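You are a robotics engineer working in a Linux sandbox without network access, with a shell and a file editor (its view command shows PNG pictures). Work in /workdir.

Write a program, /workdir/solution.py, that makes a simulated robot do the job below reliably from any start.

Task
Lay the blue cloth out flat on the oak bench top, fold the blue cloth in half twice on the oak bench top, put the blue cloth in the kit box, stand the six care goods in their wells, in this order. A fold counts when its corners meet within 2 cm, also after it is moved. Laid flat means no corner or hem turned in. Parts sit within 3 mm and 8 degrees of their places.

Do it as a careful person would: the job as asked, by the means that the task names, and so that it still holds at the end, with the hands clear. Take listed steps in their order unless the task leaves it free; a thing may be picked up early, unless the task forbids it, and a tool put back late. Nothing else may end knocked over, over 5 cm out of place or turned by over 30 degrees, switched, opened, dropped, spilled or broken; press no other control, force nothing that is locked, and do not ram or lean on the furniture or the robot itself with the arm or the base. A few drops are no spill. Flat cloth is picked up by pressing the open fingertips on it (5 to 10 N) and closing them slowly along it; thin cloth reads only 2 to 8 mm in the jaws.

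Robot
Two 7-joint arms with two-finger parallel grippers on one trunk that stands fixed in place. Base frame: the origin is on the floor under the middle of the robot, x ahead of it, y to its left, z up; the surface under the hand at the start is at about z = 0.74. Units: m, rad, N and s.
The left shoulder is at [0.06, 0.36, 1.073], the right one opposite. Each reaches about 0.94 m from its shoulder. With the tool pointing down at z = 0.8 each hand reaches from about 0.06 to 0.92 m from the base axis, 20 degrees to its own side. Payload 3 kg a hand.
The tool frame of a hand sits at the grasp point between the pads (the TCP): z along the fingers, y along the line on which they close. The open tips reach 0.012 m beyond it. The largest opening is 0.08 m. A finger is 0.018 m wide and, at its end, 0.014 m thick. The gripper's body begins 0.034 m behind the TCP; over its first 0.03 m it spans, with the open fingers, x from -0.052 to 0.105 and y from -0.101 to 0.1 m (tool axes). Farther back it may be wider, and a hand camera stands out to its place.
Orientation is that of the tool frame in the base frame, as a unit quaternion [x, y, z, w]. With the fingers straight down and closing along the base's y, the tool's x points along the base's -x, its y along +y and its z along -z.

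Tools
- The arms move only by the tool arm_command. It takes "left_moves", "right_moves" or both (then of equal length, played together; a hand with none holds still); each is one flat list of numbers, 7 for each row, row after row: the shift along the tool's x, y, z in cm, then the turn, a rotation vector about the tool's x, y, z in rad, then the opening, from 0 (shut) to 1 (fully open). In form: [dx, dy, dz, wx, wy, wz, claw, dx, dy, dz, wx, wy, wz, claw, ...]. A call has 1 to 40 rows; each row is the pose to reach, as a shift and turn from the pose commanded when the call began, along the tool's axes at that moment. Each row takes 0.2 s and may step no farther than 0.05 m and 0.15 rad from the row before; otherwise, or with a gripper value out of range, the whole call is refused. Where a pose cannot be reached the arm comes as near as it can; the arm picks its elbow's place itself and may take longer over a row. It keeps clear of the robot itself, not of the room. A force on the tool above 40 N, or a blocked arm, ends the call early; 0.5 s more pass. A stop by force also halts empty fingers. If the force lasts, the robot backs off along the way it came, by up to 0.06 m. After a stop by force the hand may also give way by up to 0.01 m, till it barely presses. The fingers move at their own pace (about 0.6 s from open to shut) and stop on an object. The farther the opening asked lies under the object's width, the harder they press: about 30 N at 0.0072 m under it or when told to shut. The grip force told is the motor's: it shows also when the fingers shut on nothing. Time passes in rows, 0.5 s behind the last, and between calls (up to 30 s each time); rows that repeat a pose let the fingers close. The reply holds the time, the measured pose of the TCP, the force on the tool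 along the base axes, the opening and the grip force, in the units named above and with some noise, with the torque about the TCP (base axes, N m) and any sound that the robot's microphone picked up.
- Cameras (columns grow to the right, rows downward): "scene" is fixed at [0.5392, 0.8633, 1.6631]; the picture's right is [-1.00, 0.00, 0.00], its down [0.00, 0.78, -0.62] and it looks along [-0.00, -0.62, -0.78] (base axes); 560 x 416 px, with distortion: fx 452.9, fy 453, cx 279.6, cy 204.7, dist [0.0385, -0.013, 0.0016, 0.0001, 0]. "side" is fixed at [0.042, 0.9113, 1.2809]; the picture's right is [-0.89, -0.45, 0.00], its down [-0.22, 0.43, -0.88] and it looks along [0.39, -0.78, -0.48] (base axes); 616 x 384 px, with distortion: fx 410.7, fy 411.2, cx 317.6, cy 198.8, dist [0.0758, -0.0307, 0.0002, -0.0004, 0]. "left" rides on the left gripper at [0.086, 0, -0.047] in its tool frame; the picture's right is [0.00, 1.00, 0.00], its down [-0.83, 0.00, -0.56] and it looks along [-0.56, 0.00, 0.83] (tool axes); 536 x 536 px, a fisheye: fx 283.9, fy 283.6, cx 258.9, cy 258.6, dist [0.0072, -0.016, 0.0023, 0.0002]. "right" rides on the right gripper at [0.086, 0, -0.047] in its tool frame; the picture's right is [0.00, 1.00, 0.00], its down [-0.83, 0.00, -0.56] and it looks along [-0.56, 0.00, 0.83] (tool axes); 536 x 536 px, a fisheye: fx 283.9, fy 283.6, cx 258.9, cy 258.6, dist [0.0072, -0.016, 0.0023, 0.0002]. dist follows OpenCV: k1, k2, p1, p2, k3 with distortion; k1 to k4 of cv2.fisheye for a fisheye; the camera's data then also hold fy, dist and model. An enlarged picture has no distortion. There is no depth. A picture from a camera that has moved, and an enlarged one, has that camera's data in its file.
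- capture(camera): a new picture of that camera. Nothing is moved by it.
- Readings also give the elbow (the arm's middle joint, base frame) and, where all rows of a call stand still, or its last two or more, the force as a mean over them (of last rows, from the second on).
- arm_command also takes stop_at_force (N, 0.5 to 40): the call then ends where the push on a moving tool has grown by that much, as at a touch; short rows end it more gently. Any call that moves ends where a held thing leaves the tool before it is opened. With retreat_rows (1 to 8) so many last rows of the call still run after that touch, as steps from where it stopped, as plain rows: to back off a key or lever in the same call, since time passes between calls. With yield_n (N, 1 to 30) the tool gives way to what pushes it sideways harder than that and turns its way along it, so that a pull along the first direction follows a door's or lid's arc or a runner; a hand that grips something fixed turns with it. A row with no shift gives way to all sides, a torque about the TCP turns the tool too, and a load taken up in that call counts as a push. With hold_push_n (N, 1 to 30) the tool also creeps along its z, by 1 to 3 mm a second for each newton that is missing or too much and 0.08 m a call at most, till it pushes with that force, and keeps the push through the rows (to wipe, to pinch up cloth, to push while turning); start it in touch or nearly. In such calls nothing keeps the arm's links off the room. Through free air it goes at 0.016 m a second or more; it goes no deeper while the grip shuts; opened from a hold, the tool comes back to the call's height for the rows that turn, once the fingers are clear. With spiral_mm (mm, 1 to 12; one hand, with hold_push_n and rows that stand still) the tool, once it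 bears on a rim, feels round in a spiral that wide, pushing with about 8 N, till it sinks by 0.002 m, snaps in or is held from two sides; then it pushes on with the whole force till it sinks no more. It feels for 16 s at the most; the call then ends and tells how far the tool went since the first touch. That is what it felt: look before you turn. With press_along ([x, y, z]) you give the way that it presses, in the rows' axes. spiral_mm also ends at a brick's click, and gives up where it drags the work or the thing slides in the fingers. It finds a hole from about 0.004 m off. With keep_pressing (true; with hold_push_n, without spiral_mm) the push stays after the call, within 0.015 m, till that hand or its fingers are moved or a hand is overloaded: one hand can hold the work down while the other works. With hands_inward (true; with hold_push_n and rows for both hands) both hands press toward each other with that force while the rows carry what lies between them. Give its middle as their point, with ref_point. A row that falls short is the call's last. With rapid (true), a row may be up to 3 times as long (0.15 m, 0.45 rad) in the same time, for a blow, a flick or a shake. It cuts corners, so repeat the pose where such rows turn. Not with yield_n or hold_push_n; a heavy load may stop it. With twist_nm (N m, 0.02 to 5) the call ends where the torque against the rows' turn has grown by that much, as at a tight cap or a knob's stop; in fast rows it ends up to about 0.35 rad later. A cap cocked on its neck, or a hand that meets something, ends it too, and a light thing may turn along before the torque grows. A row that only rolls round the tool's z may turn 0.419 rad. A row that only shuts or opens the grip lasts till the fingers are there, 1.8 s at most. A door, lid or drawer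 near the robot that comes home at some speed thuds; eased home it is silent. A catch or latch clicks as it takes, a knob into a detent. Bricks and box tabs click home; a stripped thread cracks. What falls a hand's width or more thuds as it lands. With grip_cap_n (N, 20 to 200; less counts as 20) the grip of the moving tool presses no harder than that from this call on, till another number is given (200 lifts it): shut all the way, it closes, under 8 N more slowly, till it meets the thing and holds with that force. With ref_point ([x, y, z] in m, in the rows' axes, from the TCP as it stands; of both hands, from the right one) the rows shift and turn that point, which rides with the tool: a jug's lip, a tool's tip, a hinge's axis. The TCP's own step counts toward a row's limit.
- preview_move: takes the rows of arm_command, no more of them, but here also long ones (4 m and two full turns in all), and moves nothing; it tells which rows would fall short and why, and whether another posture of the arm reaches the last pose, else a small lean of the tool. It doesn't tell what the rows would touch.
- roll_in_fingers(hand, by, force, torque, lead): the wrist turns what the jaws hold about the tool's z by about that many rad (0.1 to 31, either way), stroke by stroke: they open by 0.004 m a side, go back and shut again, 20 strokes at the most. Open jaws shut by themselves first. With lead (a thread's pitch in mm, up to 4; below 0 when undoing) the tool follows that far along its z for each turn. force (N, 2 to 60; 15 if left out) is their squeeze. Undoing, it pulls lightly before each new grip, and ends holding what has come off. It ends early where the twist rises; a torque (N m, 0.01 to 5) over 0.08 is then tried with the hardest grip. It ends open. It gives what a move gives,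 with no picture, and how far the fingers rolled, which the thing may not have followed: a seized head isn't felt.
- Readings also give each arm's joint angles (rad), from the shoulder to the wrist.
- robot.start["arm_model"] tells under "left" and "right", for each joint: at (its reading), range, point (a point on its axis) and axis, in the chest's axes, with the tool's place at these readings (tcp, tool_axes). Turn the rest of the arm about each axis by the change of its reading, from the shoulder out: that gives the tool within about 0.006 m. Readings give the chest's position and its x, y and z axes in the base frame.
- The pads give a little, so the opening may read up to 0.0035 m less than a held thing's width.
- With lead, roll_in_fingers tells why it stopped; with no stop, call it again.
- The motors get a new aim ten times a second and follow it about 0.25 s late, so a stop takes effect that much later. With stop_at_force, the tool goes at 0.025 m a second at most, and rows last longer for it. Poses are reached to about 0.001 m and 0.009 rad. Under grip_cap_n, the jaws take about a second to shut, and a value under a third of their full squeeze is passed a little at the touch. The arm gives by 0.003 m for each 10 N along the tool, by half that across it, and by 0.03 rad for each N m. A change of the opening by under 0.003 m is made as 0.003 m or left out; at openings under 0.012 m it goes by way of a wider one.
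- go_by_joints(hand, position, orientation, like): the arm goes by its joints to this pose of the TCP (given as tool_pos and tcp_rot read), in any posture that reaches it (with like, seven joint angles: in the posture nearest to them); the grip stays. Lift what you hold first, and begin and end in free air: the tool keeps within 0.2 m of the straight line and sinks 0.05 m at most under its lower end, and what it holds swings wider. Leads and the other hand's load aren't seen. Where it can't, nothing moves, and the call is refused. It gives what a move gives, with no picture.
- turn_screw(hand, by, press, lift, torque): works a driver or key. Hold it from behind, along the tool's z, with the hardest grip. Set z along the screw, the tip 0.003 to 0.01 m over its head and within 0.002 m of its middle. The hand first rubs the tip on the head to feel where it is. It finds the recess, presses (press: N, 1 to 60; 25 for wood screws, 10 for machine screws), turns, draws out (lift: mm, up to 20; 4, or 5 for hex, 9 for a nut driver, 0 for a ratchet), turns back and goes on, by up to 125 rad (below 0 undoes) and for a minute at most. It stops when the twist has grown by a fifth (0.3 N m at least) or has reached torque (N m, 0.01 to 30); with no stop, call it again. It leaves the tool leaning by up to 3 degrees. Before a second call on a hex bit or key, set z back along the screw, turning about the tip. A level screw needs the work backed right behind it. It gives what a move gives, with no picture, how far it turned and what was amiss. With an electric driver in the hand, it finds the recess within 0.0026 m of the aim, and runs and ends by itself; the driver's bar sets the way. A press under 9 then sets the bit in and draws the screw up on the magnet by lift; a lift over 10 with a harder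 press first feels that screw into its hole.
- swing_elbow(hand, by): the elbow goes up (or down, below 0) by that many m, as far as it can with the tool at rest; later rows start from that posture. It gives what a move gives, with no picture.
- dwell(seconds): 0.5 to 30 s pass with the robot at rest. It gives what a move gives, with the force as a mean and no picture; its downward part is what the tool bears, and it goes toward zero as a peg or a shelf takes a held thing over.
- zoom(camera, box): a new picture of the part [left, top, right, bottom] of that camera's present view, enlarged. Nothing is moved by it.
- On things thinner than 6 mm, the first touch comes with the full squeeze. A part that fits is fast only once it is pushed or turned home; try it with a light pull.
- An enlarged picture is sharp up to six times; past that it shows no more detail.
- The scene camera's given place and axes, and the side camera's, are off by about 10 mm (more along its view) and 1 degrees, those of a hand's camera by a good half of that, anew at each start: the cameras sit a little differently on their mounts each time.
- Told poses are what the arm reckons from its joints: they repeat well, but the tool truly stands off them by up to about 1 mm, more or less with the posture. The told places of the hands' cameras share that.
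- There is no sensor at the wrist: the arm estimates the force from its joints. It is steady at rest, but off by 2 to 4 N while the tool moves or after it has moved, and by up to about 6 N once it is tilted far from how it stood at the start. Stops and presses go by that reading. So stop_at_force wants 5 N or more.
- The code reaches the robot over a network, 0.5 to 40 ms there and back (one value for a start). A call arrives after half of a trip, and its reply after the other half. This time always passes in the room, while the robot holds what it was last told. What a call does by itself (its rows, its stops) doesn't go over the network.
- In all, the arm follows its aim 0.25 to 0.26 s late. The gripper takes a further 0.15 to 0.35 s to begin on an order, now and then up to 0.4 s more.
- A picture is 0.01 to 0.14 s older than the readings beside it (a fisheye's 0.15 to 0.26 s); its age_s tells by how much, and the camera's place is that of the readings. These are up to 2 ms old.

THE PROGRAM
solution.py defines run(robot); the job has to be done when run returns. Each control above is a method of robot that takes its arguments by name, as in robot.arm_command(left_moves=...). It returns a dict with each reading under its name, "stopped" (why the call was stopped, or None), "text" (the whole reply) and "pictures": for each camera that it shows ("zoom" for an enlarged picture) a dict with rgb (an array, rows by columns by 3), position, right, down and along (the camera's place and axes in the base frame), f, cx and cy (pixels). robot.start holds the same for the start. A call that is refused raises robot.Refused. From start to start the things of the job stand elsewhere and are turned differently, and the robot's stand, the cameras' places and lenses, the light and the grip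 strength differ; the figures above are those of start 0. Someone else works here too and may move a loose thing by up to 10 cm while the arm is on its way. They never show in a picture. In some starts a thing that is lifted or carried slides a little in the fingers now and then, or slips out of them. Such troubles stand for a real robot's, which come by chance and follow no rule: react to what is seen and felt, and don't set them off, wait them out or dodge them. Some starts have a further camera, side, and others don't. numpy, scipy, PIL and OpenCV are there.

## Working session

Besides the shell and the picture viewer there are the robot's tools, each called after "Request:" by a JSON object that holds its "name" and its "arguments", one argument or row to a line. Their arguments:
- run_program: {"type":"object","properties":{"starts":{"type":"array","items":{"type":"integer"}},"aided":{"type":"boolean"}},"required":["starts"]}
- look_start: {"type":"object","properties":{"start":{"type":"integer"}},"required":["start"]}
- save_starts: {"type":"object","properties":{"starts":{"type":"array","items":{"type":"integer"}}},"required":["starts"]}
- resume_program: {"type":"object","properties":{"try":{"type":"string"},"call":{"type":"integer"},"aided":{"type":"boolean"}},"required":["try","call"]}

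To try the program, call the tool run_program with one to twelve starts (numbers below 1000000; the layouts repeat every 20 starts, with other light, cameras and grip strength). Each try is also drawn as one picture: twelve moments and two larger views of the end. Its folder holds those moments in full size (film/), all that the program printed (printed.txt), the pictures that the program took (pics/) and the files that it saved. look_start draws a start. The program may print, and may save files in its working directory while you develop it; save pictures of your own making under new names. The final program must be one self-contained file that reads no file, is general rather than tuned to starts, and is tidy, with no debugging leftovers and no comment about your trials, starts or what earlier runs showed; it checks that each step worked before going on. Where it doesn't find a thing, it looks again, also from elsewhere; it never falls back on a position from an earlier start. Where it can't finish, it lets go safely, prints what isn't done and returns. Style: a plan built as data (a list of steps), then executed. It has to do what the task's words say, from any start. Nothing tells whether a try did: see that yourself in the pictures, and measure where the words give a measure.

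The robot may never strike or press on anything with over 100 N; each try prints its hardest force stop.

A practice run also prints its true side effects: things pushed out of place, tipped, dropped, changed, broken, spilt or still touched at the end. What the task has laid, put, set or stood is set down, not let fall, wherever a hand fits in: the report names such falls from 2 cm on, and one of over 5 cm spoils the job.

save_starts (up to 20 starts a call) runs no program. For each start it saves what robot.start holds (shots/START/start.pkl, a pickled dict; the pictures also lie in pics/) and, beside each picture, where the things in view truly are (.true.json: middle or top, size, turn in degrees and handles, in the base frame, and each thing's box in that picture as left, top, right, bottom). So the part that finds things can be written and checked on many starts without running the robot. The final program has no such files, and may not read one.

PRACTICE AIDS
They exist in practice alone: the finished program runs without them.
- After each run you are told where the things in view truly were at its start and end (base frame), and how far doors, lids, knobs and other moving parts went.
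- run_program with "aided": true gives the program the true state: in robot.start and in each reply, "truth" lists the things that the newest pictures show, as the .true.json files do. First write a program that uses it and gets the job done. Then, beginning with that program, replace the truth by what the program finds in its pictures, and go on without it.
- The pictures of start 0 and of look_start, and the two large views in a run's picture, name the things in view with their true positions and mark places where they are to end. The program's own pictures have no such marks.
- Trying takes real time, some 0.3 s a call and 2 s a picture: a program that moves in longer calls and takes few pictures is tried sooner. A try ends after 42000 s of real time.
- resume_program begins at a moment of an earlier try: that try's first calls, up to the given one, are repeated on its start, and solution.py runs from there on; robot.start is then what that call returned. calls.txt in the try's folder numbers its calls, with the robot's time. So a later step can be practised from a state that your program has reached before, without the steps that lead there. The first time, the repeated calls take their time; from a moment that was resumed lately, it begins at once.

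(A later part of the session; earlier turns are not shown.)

Request:
{"name": "run_program", "arguments": {
  "starts": [8,28,11,3,12,5],
  "aided": true
}}

```text
start 8: the program ran to its end; ended at 196 s after 144 calls; force stops 0; side effects: none; picture: runs/136_start8/film.png
truly, at the start (base frame, m): blue cloth middle [0.451, 0.435, 0.758], its own corners [[0.351, 0.44, 0.751], [0.434, 0.422, 0.741], [0.473, 0.364, 0.755], [0.446, 0.542, 0.741]], 29% lying open; oak bench top top [0.54, 0.06, 0.74], turned -90.0 degrees; kit box top [0.45, -0.118, 0.744], turned -90.0 degrees; teal wash bottle middle [0.269, 0.069, 0.775], turned 47.0 degrees; yellow wax stick middle [0.306, -0.005, 0.768], turned -146.0 degrees; pink polish jar middle [0.29, -0.191, 0.761], turned 88.0 degrees; red dusting brush middle [0.396, -0.369, 0.768], turned 3.0 degrees; green silk reel middle [0.315, -0.313, 0.763], turned 177.0 degrees; purple pearl vial middle [0.255, -0.276, 0.765], turned 146.0 degrees; navy kit box middle [0.45, -0.17, 0.753], turned -90.0 degrees
truly, at the end (base frame, m): blue cloth middle [0.451, 0.435, 0.758], its own corners [[0.351, 0.44, 0.751], [0.434, 0.422, 0.741], [0.473, 0.364, 0.755], [0.446, 0.542, 0.741]], 29% lying open; oak bench top top [0.54, 0.06, 0.74], turned -90.0 degrees; kit box top [0.45, -0.118, 0.744], turned -90.0 degrees; teal wash bottle middle [0.269, 0.069, 0.775], turned 47.0 degrees; yellow wax stick middle [0.306, -0.005, 0.768], turned -146.0 degrees; pink polish jar middle [0.29, -0.191, 0.761], turned 88.0 degrees; red dusting brush middle [0.514, -0.289, 0.772], turned 45.0 degrees; green silk reel middle [0.455, -0.29, 0.767], turned -70.0 degrees; purple pearl vial middle [0.255, -0.276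, 0.765], turned 146.0 degrees; navy kit box middle [0.45, -0.17, 0.753], turned -90.0 degrees; orange seed bead jar middle [0.82, 0.56, 0.782], turned -99.0 degrees; green seed bead jar middle [0.835, 0.47, 0.782], turned -90.0 degrees; purple seed bead jar middle [0.825, 0.38, 0.782], turned -81.0 degrees
could not stand the red dusting brush in its well: the red dusting brush has shifted in the fingers

start 28: the program ran to its end; ended at 1077 s after 714 calls; force stops 0; side effects: none; picture: runs/136_start28/film.png
truly, at the start (base frame, m): blue cloth middle [0.451, 0.435, 0.758], its own corners [[0.351, 0.44, 0.751], [0.434, 0.422, 0.741], [0.473, 0.364, 0.755], [0.446, 0.542, 0.741]], 29% lying open; oak bench top top [0.54, 0.06, 0.74], turned -90.0 degrees; kit box top [0.45, -0.118, 0.744], turned -90.0 degrees; teal wash bottle middle [0.269, 0.069, 0.775], turned 47.0 degrees; yellow wax stick middle [0.306, -0.005, 0.768], turned -146.0 degrees; pink polish jar middle [0.29, -0.191, 0.761], turned 88.0 degrees; red dusting brush middle [0.396, -0.369, 0.768], turned 3.0 degrees; green silk reel middle [0.315, -0.313, 0.763], turned 177.0 degrees; purple pearl vial middle [0.255, -0.276, 0.765], turned 146.0 degrees; navy kit box middle [0.45, -0.17, 0.753], turned -90.0 degrees; purple seed bead jar middle [0.825, 0.38, 0.782], turned -81.0 degrees; green seed bead jar middle [0.835, 0.47, 0.782], turned -90.0 degrees
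truly, at the end (base frame, m): blue cloth middle [0.451, 0.435, 0.758], its own corners [[0.351, 0.44, 0.751], [0.434, 0.422, 0.741], [0.473, 0.364, 0.755], [0.446, 0.542, 0.741]], 29% lying open; oak bench top top [0.54, 0.06, 0.74], turned -90.0 degrees; kit box top [0.45, -0.118, 0.744], turned -90.0 degrees; teal wash bottle middle [0.269, 0.069, 0.775], turned 47.0 degrees; yellow wax stick middle [0.739, 0.005, 0.75], turned -90.0 degrees; pink polish jar middle [0.29, -0.191, 0.761], turned 88.0 degrees; red dusting brush middle [0.396, -0.369, 0.768], turned 3.0 degrees; green silk reel middle [0.315, -0.313, 0.763], turned 177.0 degrees; purple pearl vial middle [0.255, -0.276, 0.765], turned 146.0 degrees; navy kit box middle [0.45, -0.17, 0.753], turned -90.0 degrees; orange seed bead jar middle [0.82, 0.56, 0.782], turned -99.0 degrees; green seed bead jar middle [0.835, 0.47, 0.782], turned -90.0 degrees; purple seed bead jar middle [0.825, 0.38, 0.782], turned -81.0 degrees
could not stand the yellow wax stick in its well: the yellow wax stick does not stay upright
could not stand the yellow wax stick in its well: the yellow wax stick does not stay upright
could not stand the yellow wax stick in its well: the yellow wax stick does not stay upright

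start 11: the program ran to its end; ended at 399 s after 250 calls; force stops 0; side effects: none; picture: runs/136_start11/film.png
truly, at the start (base frame, m): blue cloth middle [0.533, 0.17, 0.757], its own corners [[0.439, 0.212, 0.746], [0.51, 0.169, 0.742], [0.549, 0.03, 0.742], [0.609, 0.223, 0.741]], 31% lying open; oak bench top top [0.64, -0.14, 0.74], turned -90.0 degrees; kit box top [0.55, -0.318, 0.744], turned -90.0 degrees; teal wash bottle middle [0.34, -0.265, 0.775], turned -128.0 degrees; yellow wax stick middle [0.326, -0.553, 0.768], turned -123.0 degrees; pink polish jar middle [0.409, -0.449, 0.761], turned 142.0 degrees; red dusting brush middle [0.374, -0.387, 0.768], turned -31.0 degrees; green silk reel middle [0.375, -0.648, 0.763], turned -165.0 degrees; purple pearl vial middle [0.455, -0.073, 0.765], turned -166.0 degrees; navy kit box middle [0.55, -0.37, 0.753], turned -90.0 degrees; purple seed bead jar middle [0.925, 0.18, 0.782], turned -81.0 degrees; green seed bead jar middle [0.935, 0.27, 0.782], turned -90.0 degrees
truly, at the end (base frame, m): blue cloth middle [0.567, 0.394, 0.758], its own corners [[0.594, 0.381, 0.74], [0.469, 0.383, 0.746], [0.549, 0.332, 0.741], [0.606, 0.361, 0.741]], 22% lying open; oak bench top top [0.64, -0.14, 0.74], turned -90.0 degrees; kit box top [0.55, -0.318, 0.744], turned -90.0 degrees; teal wash bottle middle [0.34, -0.265, 0.775], turned -128.0 degrees; yellow wax stick middle [0.326, -0.553, 0.768], turned -123.0 degrees; pink polish jar middle [0.409, -0.449, 0.761], turned 142.0 degrees; red dusting brush middle [0.374, -0.387, 0.768], turned -31.0 degrees; green silk reel middle [0.375, -0.648, 0.763], turned -165.0 degrees; purple pearl vial middle [0.493, -0.491, 0.769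], turned 50.0 degrees; navy kit box middle [0.55, -0.37, 0.753], turned -90.0 degrees

start 3: the program ran to its end; ended at 199 s after 127 calls; force stops 0; side effects: none; picture: runs/136_start3/film.png
truly, at the start (base frame, m): blue cloth middle [0.566, 0.358, 0.76], its own corners [[0.463, 0.354, 0.749], [0.539, 0.319, 0.743], [0.6, 0.264, 0.757], [0.611, 0.438, 0.741]], 25% lying open; oak bench top top [0.69, 0.01, 0.74], turned -90.0 degrees; kit box top [0.6, -0.168, 0.744], turned -90.0 degrees; teal wash bottle middle [0.383, -0.354, 0.775], turned 135.0 degrees; yellow wax stick middle [0.533, -0.441, 0.768], turned 7.0 degrees; pink polish jar middle [0.516, 0.053, 0.761], turned -88.0 degrees; red dusting brush middle [0.371, -0.238, 0.768], turned -4.0 degrees; green silk reel middle [0.455, -0.262, 0.763], turned 111.0 degrees; purple pearl vial middle [0.405, -0.305, 0.765], turned -14.0 degrees; navy kit box middle [0.6, -0.22, 0.753], turned -90.0 degrees
truly, at the end (base frame, m): blue cloth middle [0.566, 0.358, 0.76], its own corners [[0.463, 0.354, 0.749], [0.539, 0.319, 0.743], [0.6, 0.264, 0.757], [0.611, 0.438, 0.741]], 25% lying open; oak bench top top [0.69, 0.01, 0.74], turned -90.0 degrees; kit box top [0.601, -0.168, 0.744], turned -90.0 degrees; teal wash bottle middle [0.666, -0.288, 0.779], turned 71.0 degrees; yellow wax stick middle [0.533, -0.441, 0.768], turned 7.0 degrees; pink polish jar middle [0.516, 0.053, 0.761], turned -88.0 degrees; red dusting brush middle [0.371, -0.238, 0.768], turned -4.0 degrees; green silk reel middle [0.455, -0.262, 0.763], turned 111.0 degrees; purple pearl vial middle [0.405, -0.305, 0.765], turned -14.0 degrees; navy kit box middle [0.601, -0.22, 0.753], turned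 -90.0 degrees

start 12: the program ran to its end; ended at 201 s after 129 calls; force stops 0; side effects: none; picture: runs/136_start12/film.png
truly, at the start (base frame, m): blue cloth middle [0.696, 0.382, 0.759], its own corners [[0.611, 0.443, 0.751], [0.672, 0.391, 0.741], [0.667, 0.324, 0.753], [0.773, 0.479, 0.741]], 32% lying open; oak bench top top [0.79, 0.01, 0.74], turned -90.0 degrees; kit box top [0.7, -0.168, 0.744], turned -90.0 degrees; teal wash bottle middle [0.643, 0.089, 0.775], turned 47.0 degrees; yellow wax stick middle [0.518, -0.219, 0.768], turned 27.0 degrees; pink polish jar middle [0.568, -0.428, 0.761], turned 144.0 degrees; red dusting brush middle [0.514, -0.387, 0.768], turned 4.0 degrees; green silk reel middle [0.552, -0.097, 0.763], turned 155.0 degrees; purple pearl vial middle [0.483, -0.304, 0.765], turned -70.0 degrees; navy kit box middle [0.7, -0.22, 0.753], turned -90.0 degrees
truly, at the end (base frame, m): blue cloth middle [0.696, 0.382, 0.759], its own corners [[0.611, 0.443, 0.751], [0.672, 0.391, 0.741], [0.667, 0.324, 0.753], [0.773, 0.479, 0.741]], 32% lying open; oak bench top top [0.79, 0.01, 0.74], turned -90.0 degrees; kit box top [0.7, -0.169, 0.744], turned -90.0 degrees; teal wash bottle middle [0.643, 0.089, 0.775], turned 47.0 degrees; yellow wax stick middle [0.706, -0.29, 0.772], turned -85.0 degrees; pink polish jar middle [0.568, -0.428, 0.761], turned 144.0 degrees; red dusting brush middle [0.514, -0.387, 0.768], turned 4.0 degrees; green silk reel middle [0.552, -0.097, 0.763], turned 155.0 degrees; purple pearl vial middle [0.483, -0.304, 0.765], turned -70.0 degrees; navy kit box middle [0.7, -0.221, 0.753], turned -90.0 degrees

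start 5: the program ran to its end; ended at 96 s after 65 calls; force stops 0; side effects: none; picture: runs/136_start5/film.png
truly, at the start (base frame, m): blue cloth middle [0.547, 0.423, 0.757], its own corners [[0.471, 0.487, 0.746], [0.535, 0.417, 0.74], [0.527, 0.293, 0.741], [0.634, 0.503, 0.741]], 32% lying open; oak bench top top [0.64, 0.06, 0.74], turned -90.0 degrees; kit box top [0.55, -0.118, 0.744], turned -90.0 degrees; teal wash bottle middle [0.33, -0.331, 0.775], turned 81.0 degrees; yellow wax stick middle [0.417, -0.362, 0.768], turned 157.0 degrees; pink polish jar middle [0.388, -0.159, 0.761], turned -132.0 degrees; red dusting brush middle [0.49, -0.429, 0.768], turned 26.0 degrees; green silk reel middle [0.33, -0.229, 0.763], turned 24.0 degrees; purple pearl vial middle [0.412, 0.035, 0.765], turned -66.0 degrees; navy kit box middle [0.55, -0.17, 0.753], turned -90.0 degrees
truly, at the end (base frame, m): blue cloth middle [0.547, 0.423, 0.757], its own corners [[0.471, 0.487, 0.746], [0.535, 0.417, 0.74], [0.527, 0.293, 0.741], [0.634, 0.503, 0.741]], 32% lying open; oak bench top top [0.64, 0.06, 0.74], turned -90.0 degrees; kit box top [0.553, -0.118, 0.744], turned -91.0 degrees; teal wash bottle middle [0.33, -0.331, 0.775], turned 81.0 degrees; yellow wax stick middle [0.417, -0.362, 0.768], turned 157.0 degrees; pink polish jar middle [0.388, -0.159, 0.761], turned -132.0 degrees; red dusting brush middle [0.615, -0.291, 0.772], turned 40.0 degrees; green silk reel middle [0.33, -0.229, 0.763], turned 24.0 degrees; purple pearl vial middle [0.412, 0.035, 0.765], turned -66.0 degrees; navy kit box middle [0.552, -0.17, 0.753], turned -91.0 degrees; orange seed bead jar middle [0.92, 0.56, 0.782], turned -99.0 degrees
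could not stand the red dusting brush in its well: stopped on the way: stopped in row 3 (right hand): the arm was blocked; the commanded pose is now the measured one
could not stand the red dusting brush in its well: stopped on the way: stopped in row 3 (right hand): the arm was blocked; the commanded pose is now the measured one
```

```bash
cd /workdir && for s in 8 11 3 12 5; do echo == $s; grep -v "^#\|^slide\|^follow\|^release" runs/136_start$s/log.txt | cut -c1-170 | head -60; done
```

```text
== 8
VARIANT jobs=[('near',1,(0.228,-0.35)),('near',4,(0.215,-0.41))]
STEP look over the bench call 0
edges [ 0.1879  0.8896 -0.5391  0.6606] bay [ 0.4533 -0.1179] work [0.5529 0.1706]
found green silk reel stands fit 0.85 err [0.  0.8 0. ] tilt 0 0 yaw 177.0 0
pick green silk reel [ 0.315  -0.3122  0.7806 -0.9294 -0.4786  0.641 ] (0.025, 0.040600000000000004, -0.8, None)
found green silk reel stands fit 0.85 err [ 0.8 -0.4  0. ] tilt 0 0 yaw 177.0 0
PREP near {'name': 'green silk reel', 'centre': [0.229, -0.35, 0.763], 'size': [0.025, 0.025, 0.046], 'yaw': -99.0, 'tilt': 0, 'foot_top_z': [0.74, 0.786]}
STEP stand the green silk reel in its well call 48
found green silk reel stands fit 0.86 err [0.3 1.1 0. ] tilt 0 0 yaw -99.0 0
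pick green silk reel [ 0.2293 -0.3489  0.7798  0.5509 -0.5794 -0.3559] (0.025, 0.039760000000000004, -0.68, None)
found green silk reel stands fit 0.9 err [0.2 1.8 0. ] tilt 0 0 yaw -99.0 0
UNDONE []
END green silk reel [0.455, -0.29, 0.767] 0 [-0. -1.] min 1.8281888723373414
found red dusting brush stands fit 0.77 err [-0.3  1.2  0.5] tilt 0 0 yaw 3.0 0
pick red dusting brush [ 0.3957 -0.3678  0.7806 -0.5378 -0.6871  0.4098] (0.014, 0.040600000000000004, -0.8, None)
found red dusting brush stands fit 0.51 err [0.6 0.8 0.5] tilt 0 0 yaw 3.0 0
PREP near {'name': 'red dusting brush', 'centre': [0.215, -0.41, 0.768], 'size': [0.014, 0.014, 0.057], 'yaw': 21.0, 'tilt': 0, 'foot_top_z': [0.74, 0.797]}
STEP stand the red dusting brush in its well call 100
found red dusting brush stands fit 0.82 err [1.7 0.6 0.5] tilt 0 0 yaw 21.0 0
pick red dusting brush [ 0.2167 -0.4094  0.7798 -0.2202 -0.6636  0.1485] (0.014, 0.039760000000000004, -0.68, None)
found red dusting brush stands fit 0.87 err [1.4 0.8 0.5] tilt 0 0 yaw 21.0 0
FAILED could not stand the red dusting brush in its well: the red dusting brush has shifted in the fingers
STEP stand the red dusting brush in its well call 121
found red dusting brush stands fit 0.89 err [-0.5  1.2  0.5] tilt 0 0 yaw 33.0 0
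pick red dusting brush [ 0.5165 -0.3888  0.775   0.0224  0.      0.    ] (0.014, 0.035, 0, None)
found red dusting brush stands fit 0.95 err [-1.8  1.9  0.5] tilt 0 0 yaw 33.0 0
UNDONE []
END red dusting brush [0.514, -0.289, 0.772] 0 [ 1. -0.] min 3.6750438928604128
== 11
STEP look over the bench call 0
edges [ 0.2904  0.9875 -0.7403  0.4583] bay [ 0.5564 -0.3194] work [0.58 0.08]
SHAPE 0 area 0.304 frame [167 230] miss 67 | open 0.31 top 0.799 [ 83 144 202 170 212 112] [[-88, 53, 3], [-17, 11, -1], [22, -128, -1], [82, 64, -2]]
DOWN [array([0.5515, 0.1514, 0.758 , 0.    ])]
hold {'left': 0.0026}
found purple pearl vial stands fit 0.8 err [1.3 0.7 0. ] tilt 0 0 yaw -166.0 0
pick purple pearl vial [ 0.4551 -0.0766  0.7836  1.3134  0.1755  0.6669] (0.016, np.float64(0.04357067242409808), np.float64(0.689577448190849), None)
found purple pearl vial stands fit 0.82 err [1.  0.8 0. ] tilt 0 0 yaw -166.0 0
TEXT right hand out of reach, approached as far as the arm can: row 1
found purple pearl vial lies fit 0.87 err [ 2.6 -0.7 -0.4] tilt 90 90 yaw -103.0 166
pick purple pearl vial [ 0.8096 -0.1407  0.7553 -0.2357  0.1945 -0.0467] (0.016, 0.015300000000000001, 0.2, 0.0)
found purple pearl vial lies fit 0.6 err [19.6 -4.8 -0.4] tilt 90 90 yaw -103.0 -14
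found purple pearl vial lies fit 0.88 err [ 1.   1.1 -3.6] tilt 90 90 yaw 76.0 -14
pick purple pearl vial [ 0.712  -0.0754  0.757   2.8984  0.8068 -0.2001] (0.016, 0.017, np.float64(-0.8312188786040475), 0.0)
found purple pearl vial lies fit 0.84 err [-6.7  1.4 -3.6] tilt 90 90 yaw 76.0 166
found purple pearl vial lies fit 0.92 err [2.  0.8 0. ] tilt 180 180 yaw -95.0 -180
PREP inv {'name': 'purple pearl vial', 'centre': [0.795, -0.133, 0.765], 'size': [0.016, 0.016, 0.05], 'yaw': -95.0, 'tilt': 180, 'foot_top_z': [0.74, 0.79]}
STEP stand the purple pearl vial in its well call 108
found purple pearl vial lies fit 0.92 err [ 2.4 -0.1  0. ] tilt 180 180 yaw -95.0 -180
pick purple pearl vial [ 0.7932 -0.1347  0.7836  0.384   0.6394  0.2583] (0.016, np.float64(0.04357067242409808), np.float64(0.689577448190849), None)
found purple pearl vial lies fit 0.69 err [3.  1.3 0. ] tilt 180 180 yaw -95.0 -180
found purple pearl vial lies fit 0.89 err [-9.3  1.7  3. ] tilt 90 90 yaw 78.0 168
pick purple pearl vial [ 0.7746 -0.1334  0.757   2.9278  0.8123 -0.1764] (0.016, 0.017, np.float64(-0.8312188786040475), 0.0)
found purple pearl vial lies fit 0.85 err [-6.6  2.1  3. ] tilt 90 90 yaw 78.0 168
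found purple pearl vial lies fit 0.92 err [2.9 0.8 0. ] tilt 180 180 yaw -101.0 -180
pick purple pearl vial [ 0.7917 -0.1339  0.7836  0.3856  0.6389  0.2594] (0.016, np.float64(0.04357067242409808), np.float64(0.689577448190849), None)
found purple pearl vial lies fit 0.66 err [4.1 1.6 0. ] tilt 180 180 yaw -101.0 -180
found purple pearl vial lies fit 0.89 err [ 3.7  0.6 -4.5] tilt 90 90 yaw 79.0 -12
pick purple pearl vial [ 0.8077 -0.1364  0.7553 -0.2055  0.1958 -0.0408] (0.016, 0.015300000000000001, 0.2, 0.0)
found purple pearl vial lies fit 0.91 err [ 4.3 -0.1 -4.5] tilt 90 90 yaw 79.0 -12
found purple pearl vial lies fit 0.88 err [ 4.1  1.  -3.2] tilt 90 90 yaw -104.0 165
pick purple pearl vial [ 0.7112 -0.0802  0.757   2.8832  0.8036 -0.2124] (0.016, 0.017, np.float64(-0.8312188786040475), 0.0)
found purple pearl vial lies fit 0.86 err [ 0.5 -0.  -3.2] tilt 90 90 yaw -104.0 165
found purple pearl vial stands fit 0.82 err [1.3 1.  0. ] tilt 0 0 yaw 82.0 0
pick purple pearl vial [ 0.7953 -0.132   0.775   0.3861  0.      0.    ] (0.016, 0.035, 0, None)
found purple pearl vial stands fit 0.85 err [-0.5  0.3  0. ] tilt 0 0 yaw 82.0 0
UNDONE []
END purple pearl vial [0.493, -0.491, 0.769] 0 [-1. -1.] min 7.488874995708466
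== 3
STEP look over the bench call 0
edges [ 0.3417  1.0412 -0.5886  0.6102] bay [ 0.6042 -0.1685] work [0.58 0.12]
found teal wash bottle stands fit 0.86 err [ 2.2 -0.3  0. ] tilt 0 0 yaw 135.0 0
pick teal wash bottle [ 0.384  -0.3587  0.775   1.3028  0.149   0.5424] (0.031, 0.035, np.float64(0.5624997965473943), None)
found teal wash bottle stands fit 0.91 err [ 1.5 -1.4  0. ] tilt 0 0 yaw 135.0 0
PREPFAIL stopped on the way: stopped in row 2 (right hand): the arm was blocked (forearm on something outside); the commanded pose is now the measured one
STEP stand the teal wash bottle in its well call 51
found teal wash bottle lies fit 0.95 err [0.8 2.4 1.3] tilt 90 90 yaw 6.0 -83
pick teal wash bottle [ 0.7618 -0.3276  0.7555  1.6953 -0.      0.    ] (0.031, 0.0155, 0, 3.141592653589793)
found teal wash bottle lies fit 0.93 err [0.8 1.2 1.3] tilt 90 90 yaw 6.0 -83
found teal wash bottle lies fit 0.94 err [ 3.7 -0.1 -0.4] tilt 90 90 yaw -85.0 -175
pick teal wash bottle [0.6917 0.0689 0.7645 3.2286 0.9547 0.0832] (0.031, 0.0245, np.float64(-0.9582965302475022), 0.0)
TEXT right hand out of reach, approached as far as the arm can: row 1
found teal wash bottle lies fit 0.92 err [ 2.2 -0.6 -0.4] tilt 90 90 yaw -85.0 -175
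found teal wash bottle stands fit 0.92 err [2.2 0.6 0. ] tilt 0 0 yaw 98.0 0
pick teal wash bottle [0.6972 0.0736 0.78   0.6829 0.     0.    ] (0.031, 0.04000000000000001, 0, None)
found teal wash bottle stands fit 0.93 err [0.1 0.2 0. ] tilt 0 0 yaw 98.0 0
UNDONE []
END teal wash bottle [0.666, -0.288, 0.779] 0 [ 0. -0.] min 3.4448646942774457
== 12
STEP look over the bench call 0
edges [ 0.4391  1.1391 -0.5905  0.6107] bay [ 0.703  -0.1698] work [0.6216 0.1187]
found yellow wax stick stands fit 0.87 err [-1.3 -1.3  0. ] tilt 0 0 yaw 27.0 0
pick yellow wax stick [ 0.5125 -0.2185  0.7801 -0.4178  0.5997 -0.2663] (0.02, np.float64(0.040121319605383135), np.float64(0.6561853521590509), None)
TEXT right hand out of reach, approached as far as the arm can: row 1
found yellow wax stick stands fit 0.92 err [-2.9  0.1  0. ] tilt 0 0 yaw 27.0 0
REFUSED go_by_joints go_by_joints was refused: it found no way there; nothing moved
TEXT right hand out of reach, approached as far as the arm can: row 6 (row 6: joint 6, 7 at its end (1 is at the shoulder); short by 0.008 m and 0.052 rad)
PREPFAIL the right hand fell short
TEXT right hand out of reach, approached as far as the arm can: row 3 (row 3: joint 6, 7 at its end (1 is at the shoulder); short by 0.017 m and 0.017 rad)
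STEP stand the yellow wax stick in its well call 51
TEXT right hand out of reach, approached as far as the arm can: row 2 (row 2: joint 6, 7 at its end (1 is at the shoulder); short by 0.01 m and 0.0 rad)
found yellow wax stick lies fit 0.91 err [ 2.2 -1.2 -0.6] tilt 90 90 yaw 72.0 162
pick yellow wax stick [ 0.5882  0.1468  0.7545 -0.3086  0.     -0.    ] (0.02, 0.0145, 0, 3.141592653589793)
found yellow wax stick lies fit 0.92 err [ 1.4 -2.1 -0.6] tilt 90 90 yaw 72.0 162
found yellow wax stick lies fit 0.91 err [ 2.7  0.6 -2.4] tilt 90 90 yaw 107.0 -162
pick yellow wax stick [0.5782 0.1809 0.759  3.4524 0.8232 0.2644] (0.02, 0.019, np.float64(-0.8646109746358456), 0.0)
TEXT right hand out of reach, approached as far as the arm can: row 1
found yellow wax stick lies fit 0.88 err [-0.1 -0.6 -2.4] tilt 90 90 yaw 107.0 -162
found yellow wax stick stands fit 0.92 err [-0.3 -0.9  0. ] tilt 0 0 yaw -41.0 0
pick yellow wax stick [0.5667 0.2161 0.775  0.9348 0.     0.    ] (0.02, 0.035, 0, None)
found yellow wax stick stands fit 0.95 err [-1.3 -1.8  0. ] tilt 0 0 yaw -41.0 0
UNDONE []
END yellow wax stick [0.706, -0.29, 0.772] 0 [1. 0.] min 3.315858586629232
== 5
STEP look over the bench call 0
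edges [ 0.2917  0.989  -0.5402  0.659 ] bay [ 0.5549 -0.1188] work [0.58   0.1697]
found red dusting brush stands fit 0.92 err [2.  0.5 0.5] tilt 0 0 yaw 26.0 0
pick red dusting brush [ 0.4887 -0.4315  0.7853  0.7281  0.5271  0.4699] (0.014, np.float64(0.045267452110457296), np.float64(0.7061639077894425), None)
PREPFAIL stopped on the way: stopped in row 9 (right hand): the arm was blocked (hand on something outside); the commanded pose is now the measured one
STEP stand the red dusting brush in its well call 35
FAILED could not stand the red dusting brush in its well: stopped on the way: stopped in row 3 (right hand): the arm was blocked; the commanded pose is now the measured o
STEP stand the red dusting brush in its well call 37
FAILED could not stand the red dusting brush in its well: stopped on the way: stopped in row 3 (right hand): the arm was blocked; the commanded pose is now the measured o
STEP stand the red dusting brush in its well call 39
found red dusting brush stands fit 0.93 err [1.8 0.6 0.5] tilt 0 0 yaw 26.0 0
pick red dusting brush [ 0.4918 -0.4284  0.775  -0.0716  0.     -0.    ] (0.014, 0.035, 0, None)
found red dusting brush stands fit 0.95 err [1.2 0.6 0.5] tilt 0 0 yaw 26.0 0
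UNDONE []
END red dusting brush [0.615, -0.291, 0.772] 0 [-0. -1.] min 1.8240553538004558
```

```bash
cd /workdir && grep -v "^#\|^slide\|^follow" runs/136_start28/log.txt | cut -c1-170 | head -60; grep -B3 -A3 blocked runs/136_start5/log.txt | cut -c1-260 | head -30
```

```text
STEP look over the bench call 0
edges [ 0.1803  0.8923 -0.5365  0.6689] bay [ 0.4539 -0.1175] work [0.5603 0.171 ]
found yellow wax stick stands fit 0.89 err [-1.3  1.6  0. ] tilt 0 0 yaw -146.0 0
pick yellow wax stick [ 0.3009 -0.0011  0.7801 -0.5453  0.561  -0.3403] (0.02, np.float64(0.040121319605383135), np.float64(0.6561853521590509), None)
TEXT right hand out of reach, approached as far as the arm can: row 1
found yellow wax stick stands fit 0.93 err [-2.8  2.5  0. ] tilt 0 0 yaw -146.0 0
TEXT right hand out of reach, approached as far as the arm can: row 1
TEXT right hand out of reach, approached as far as the arm can: row 1
TEXT right hand out of reach, approached as far as the arm can: row 1
REFUSED go_by_joints go_by_joints was refused: it found no way there; nothing moved
release [0.727  0.0049 0.7581]
found yellow wax stick lies fit 0.88 err [ 4.8  0.9 -4.9] tilt 90 90 yaw 90.0 180
pick yellow wax stick [ 0.7448  0.0069  0.7545 -0.0078  0.     -0.    ] (0.02, 0.0145, 0, 0.0)
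found yellow wax stick lies fit 0.71 err [24.3  0.5 -4.9] tilt 90 90 yaw 90.0 0
release [0.7269 0.0037 0.7548]
found yellow wax stick lies fit 0.9 err [-0.7  1.9 -4.4] tilt 90 90 yaw -99.0 -8
pick yellow wax stick [ 0.7213  0.0037  0.759   2.9981  0.8557 -0.1237] (0.02, 0.019, np.float64(-0.8646109746358456), 0.0)
found yellow wax stick lies fit 0.87 err [-10.5   3.7  -4.4] tilt 90 90 yaw -99.0 172
release [0.7272 0.0048 0.7839]
found yellow wax stick lies fit 0.93 err [0.7 1.  0. ] tilt 180 180 yaw 128.0 -180
PREP inv {'name': 'yellow wax stick', 'centre': [0.734, 0.009, 0.768], 'size': [0.02, 0.02, 0.056], 'yaw': 128.0, 'tilt': 180, 'foot_top_z': [0.74, 0.796]}
STEP stand the yellow wax stick in its well call 124
found yellow wax stick lies fit 0.91 err [1.6 1.3 0. ] tilt 180 180 yaw 128.0 -180
pick yellow wax stick [0.7318 0.0078 0.7801 0.5868 0.5464 0.3633] (0.02, np.float64(0.040121319605383135), np.float64(0.6561853521590509), None)
found yellow wax stick lies fit 0.94 err [0.6 2.1 0. ] tilt 180 180 yaw 128.0 -180
TEXT right hand out of reach, approached as far as the arm can: row 1
release [0.7272 0.0047 0.7563]
found yellow wax stick lies fit 0.91 err [-7.1  0.9 -4.1] tilt 90 90 yaw -90.0 -180
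pick yellow wax stick [0.7198 0.0059 0.759  3.1441 0.8646 0.0022] (0.02, 0.019, np.float64(-0.8646109746358456), 0.0)
TEXT right hand out of reach, approached as far as the arm can: row 1
found yellow wax stick lies fit 0.86 err [-11.5   1.5  -4.1] tilt 90 90 yaw -90.0 -180
release [0.7276 0.0042 0.7883]
found yellow wax stick lies fit 0.91 err [-0.2  1.5  0. ] tilt 180 180 yaw 130.0 -180
pick yellow wax stick [0.7301 0.009  0.7801 0.5893 0.5455 0.3647] (0.02, np.float64(0.040121319605383135), np.float64(0.6561853521590509), None)
found yellow wax stick lies fit 0.94 err [1.2 1.9 0. ] tilt 180 180 yaw 130.0 -180
TEXT right hand out of reach, approached as far as the arm can: row 1
release [0.7268 0.0042 0.7556]
found yellow wax stick lies fit 0.91 err [-7.3  0.9 -2.2] tilt 90 90 yaw -89.0 -179
pick yellow wax stick [0.7196 0.0056 0.759  3.1636 0.8644 0.0191] (0.02, 0.019, np.float64(-0.8646109746358456), 0.0)
TEXT right hand out of reach, approached as far as the arm can: row 1
found yellow wax stick lies fit 0.89 err [-10.7   1.5  -2.2] tilt 90 90 yaw -89.0 -179
release [0.7266 0.0047 0.7894]
found yellow wax stick lies fit 0.92 err [0.1 1.1 0. ] tilt 180 180 yaw 131.0 -180
pick yellow wax stick [0.7294 0.0076 0.7801 0.588  0.546  0.364 ] (0.02, np.float64(0.040121319605383135), np.float64(0.6561853521590509), None)
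found yellow wax stick lies fit 0.93 err [0.9 2.4 0. ] tilt 180 180 yaw 131.0 -180
TEXT right hand out of reach, approached as far as the arm can: row 1
release [0.727 0.004 0.756]
found yellow wax stick lies fit 0.9 err [-7.9  1.2 -2. ] tilt 90 90 yaw -92.0 179
pick yellow wax stick [ 0.721   0.0084  0.759   3.1232  0.8645 -0.0159] (0.02, 0.019, np.float64(-0.8646109746358456), 0.0)
TEXT right hand out of reach, approached as far as the arm can: row 1
found yellow wax stick lies fit 0.89 err [-10.2   1.9  -2. ] tilt 90 90 yaw -92.0 179
release [0.727  0.0041 0.7887]
FAILED could not stand the yellow wax stick in its well: the yellow wax stick does not stay upright
STEP stand the yellow wax stick in its well call 311
found yellow wax stick lies fit 0.92 err [1.5 1.8 0. ] tilt 180 180 yaw 146.0 -180
pick yellow wax stick [0.7317 0.0074 0.7801 0.5864 0.5466 0.3631] (0.02, np.float64(0.040121319605383135), np.float64(0.6561853521590509), None)
found yellow wax stick lies fit 0.93 err [1.5 2.5 0. ] tilt 180 180 yaw 146.0 -180
TEXT right hand out of reach, approached as far as the arm can: row 1
release [0.7268 0.0044 0.7564]
found yellow wax stick lies fit 0.9 err [-7.3  1.8 -4.2] tilt 90 90 yaw -90.0 -180
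pick red dusting brush [ 0.4887 -0.4315  0.7853  0.7281  0.5271  0.4699] (0.014, np.float64(0.045267452110457296), np.float64(0.7061639077894425), None)
#32  n=4  real=43 clk=38.3 R=[0.4893, -0.405, 0.9405, -0.062, 0.008, -0.0002] F=[2.0, 0.6, -1.5] o=0.0295 g=0.1 e=-0.3759 q3=-0.264
#33 go_by_joints n=0 {'hand': 'right'} real=44 clk=40.2 R=[0.489, -0.405, 0.9402, 0.7859, 0.0111, 0.0046] F=[3.0, 1.0, -0.4] o=0.0295 g=0.0 e=-0.366 q3=-0.044
#34  n=11  real=46 clk=42.5 R=[0.4901, -0.4035, 0.9015, 0.7484, 0.5158, 0.4611] F=[3.6, 3.0, -1.5] o=0.0295 g=0.1 e=-0.3758 q3=-0.328 STOP stopped in row 9 (right hand): the arm was blocked (hand on something outside); the commanded pose is now the measured on
PREPFAIL stopped on the way: stopped in row 9 (right hand): the arm was blocked (hand on something outside); the commanded pose is now the measured one
#35  n=1  real=46 clk=43.2 R=[0.4897, -0.4033, 0.9014, 0.7484, 0.5158, 0.4611] F=[3.2, 3.4, -1.2] o=0.0295 g=0.0 e=-0.3758 q3=-0.328
STEP stand the red dusting brush in its well call 35
#36  n=3  real=47 clk=44.3 R=[0.4896, -0.4027, 0.9281, 0.7511, 0.5113, 0.467] F=[3.0, 3.1, -0.7] o=0.0295 g=0.0 e=-0.3808 q3=-0.321 STOP stopped in row 3 (right hand): the arm was blocked; the commanded pose is now the measured one
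FAILED could not stand the red dusting brush in its well: stopped on the way: stopped in row 3 (right hand): the arm was blocked; the commanded pose is now the measured one
#37  n=1  real=47 clk=45.0 R=[0.4896, -0.4026, 0.9282, 0.7511, 0.5113, 0.467] F=[3.1, 3.2, -0.7] o=0.0295 g=0.0 e=-0.3808 q3=-0.323
STEP stand the red dusting brush in its well call 37
#38  n=3  real=48 clk=46.1 R=[0.4886, -0.4018, 0.933, 0.7519, 0.5125, 0.4701] F=[2.8, 2.9, -1.9] o=0.0295 g=0.0 e=-0.3818 q3=-0.319 STOP stopped in row 3 (right hand): the arm was blocked; the commanded pose is now the measured one
FAILED could not stand the red dusting brush in its well: stopped on the way: stopped in row 3 (right hand): the arm was blocked; the commanded pose is now the measured one
#39  n=1  real=49 clk=46.8 R=[0.4884, -0.4018, 0.9327, 0.7531, 0.5098, 0.4692] F=[2.6, 2.8, -1.9] o=0.0295 g=0.1 e=-0.382 q3=-0.319
STEP stand the red dusting brush in its well call 39
#40  n=3  real=50 clk=47.9 R=[0.488, -0.4014, 0.9402, 0.7531, 0.5098, 0.4692] F=[3.2, 2.8, -2.0] o=0.0295 g=0.0 e=-0.3829 q3=-0.314
#41 go_by_joints n=0 {'hand': 'right'} real=51 clk=49.2 R=[0.489, -0.4028, 0.9452, 0.5911, 0.5137, 0.4635] F=[4.3, 1.4, -2.0] o=0.0295 g=0.0 e=-0.3901 q3=-0.414 STOP stopped (right hand): the arm was blocked; the commanded pose is now the measured one
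#42  n=12  real=52 clk=52.1 R=[0.5727, -0.2137, 1.0322, -0.0061, -0.4027, -0.0068] F=[3.0, -1.3, 0.1] o=0.0797 g=0.0 e=-0.3259 q3=0.052
#43 snap16 right see_stand-red-well ([[0.471, 0.487, 0.746], [0.535, 0.417, 0.74], [0.527, 0.293, 0.741], [0.634, 0.503, 0.741]], 0.32, 0.793)
#44  n=8  real=55 clk=54.4 R=[0.497, -0.3643, 0.899, -0.06, -0.0038, 0.0081] F=[1.2, 2.3, -0.6] o=0.0298 g=0.0 e=-0.3611 q3=-0.075
```

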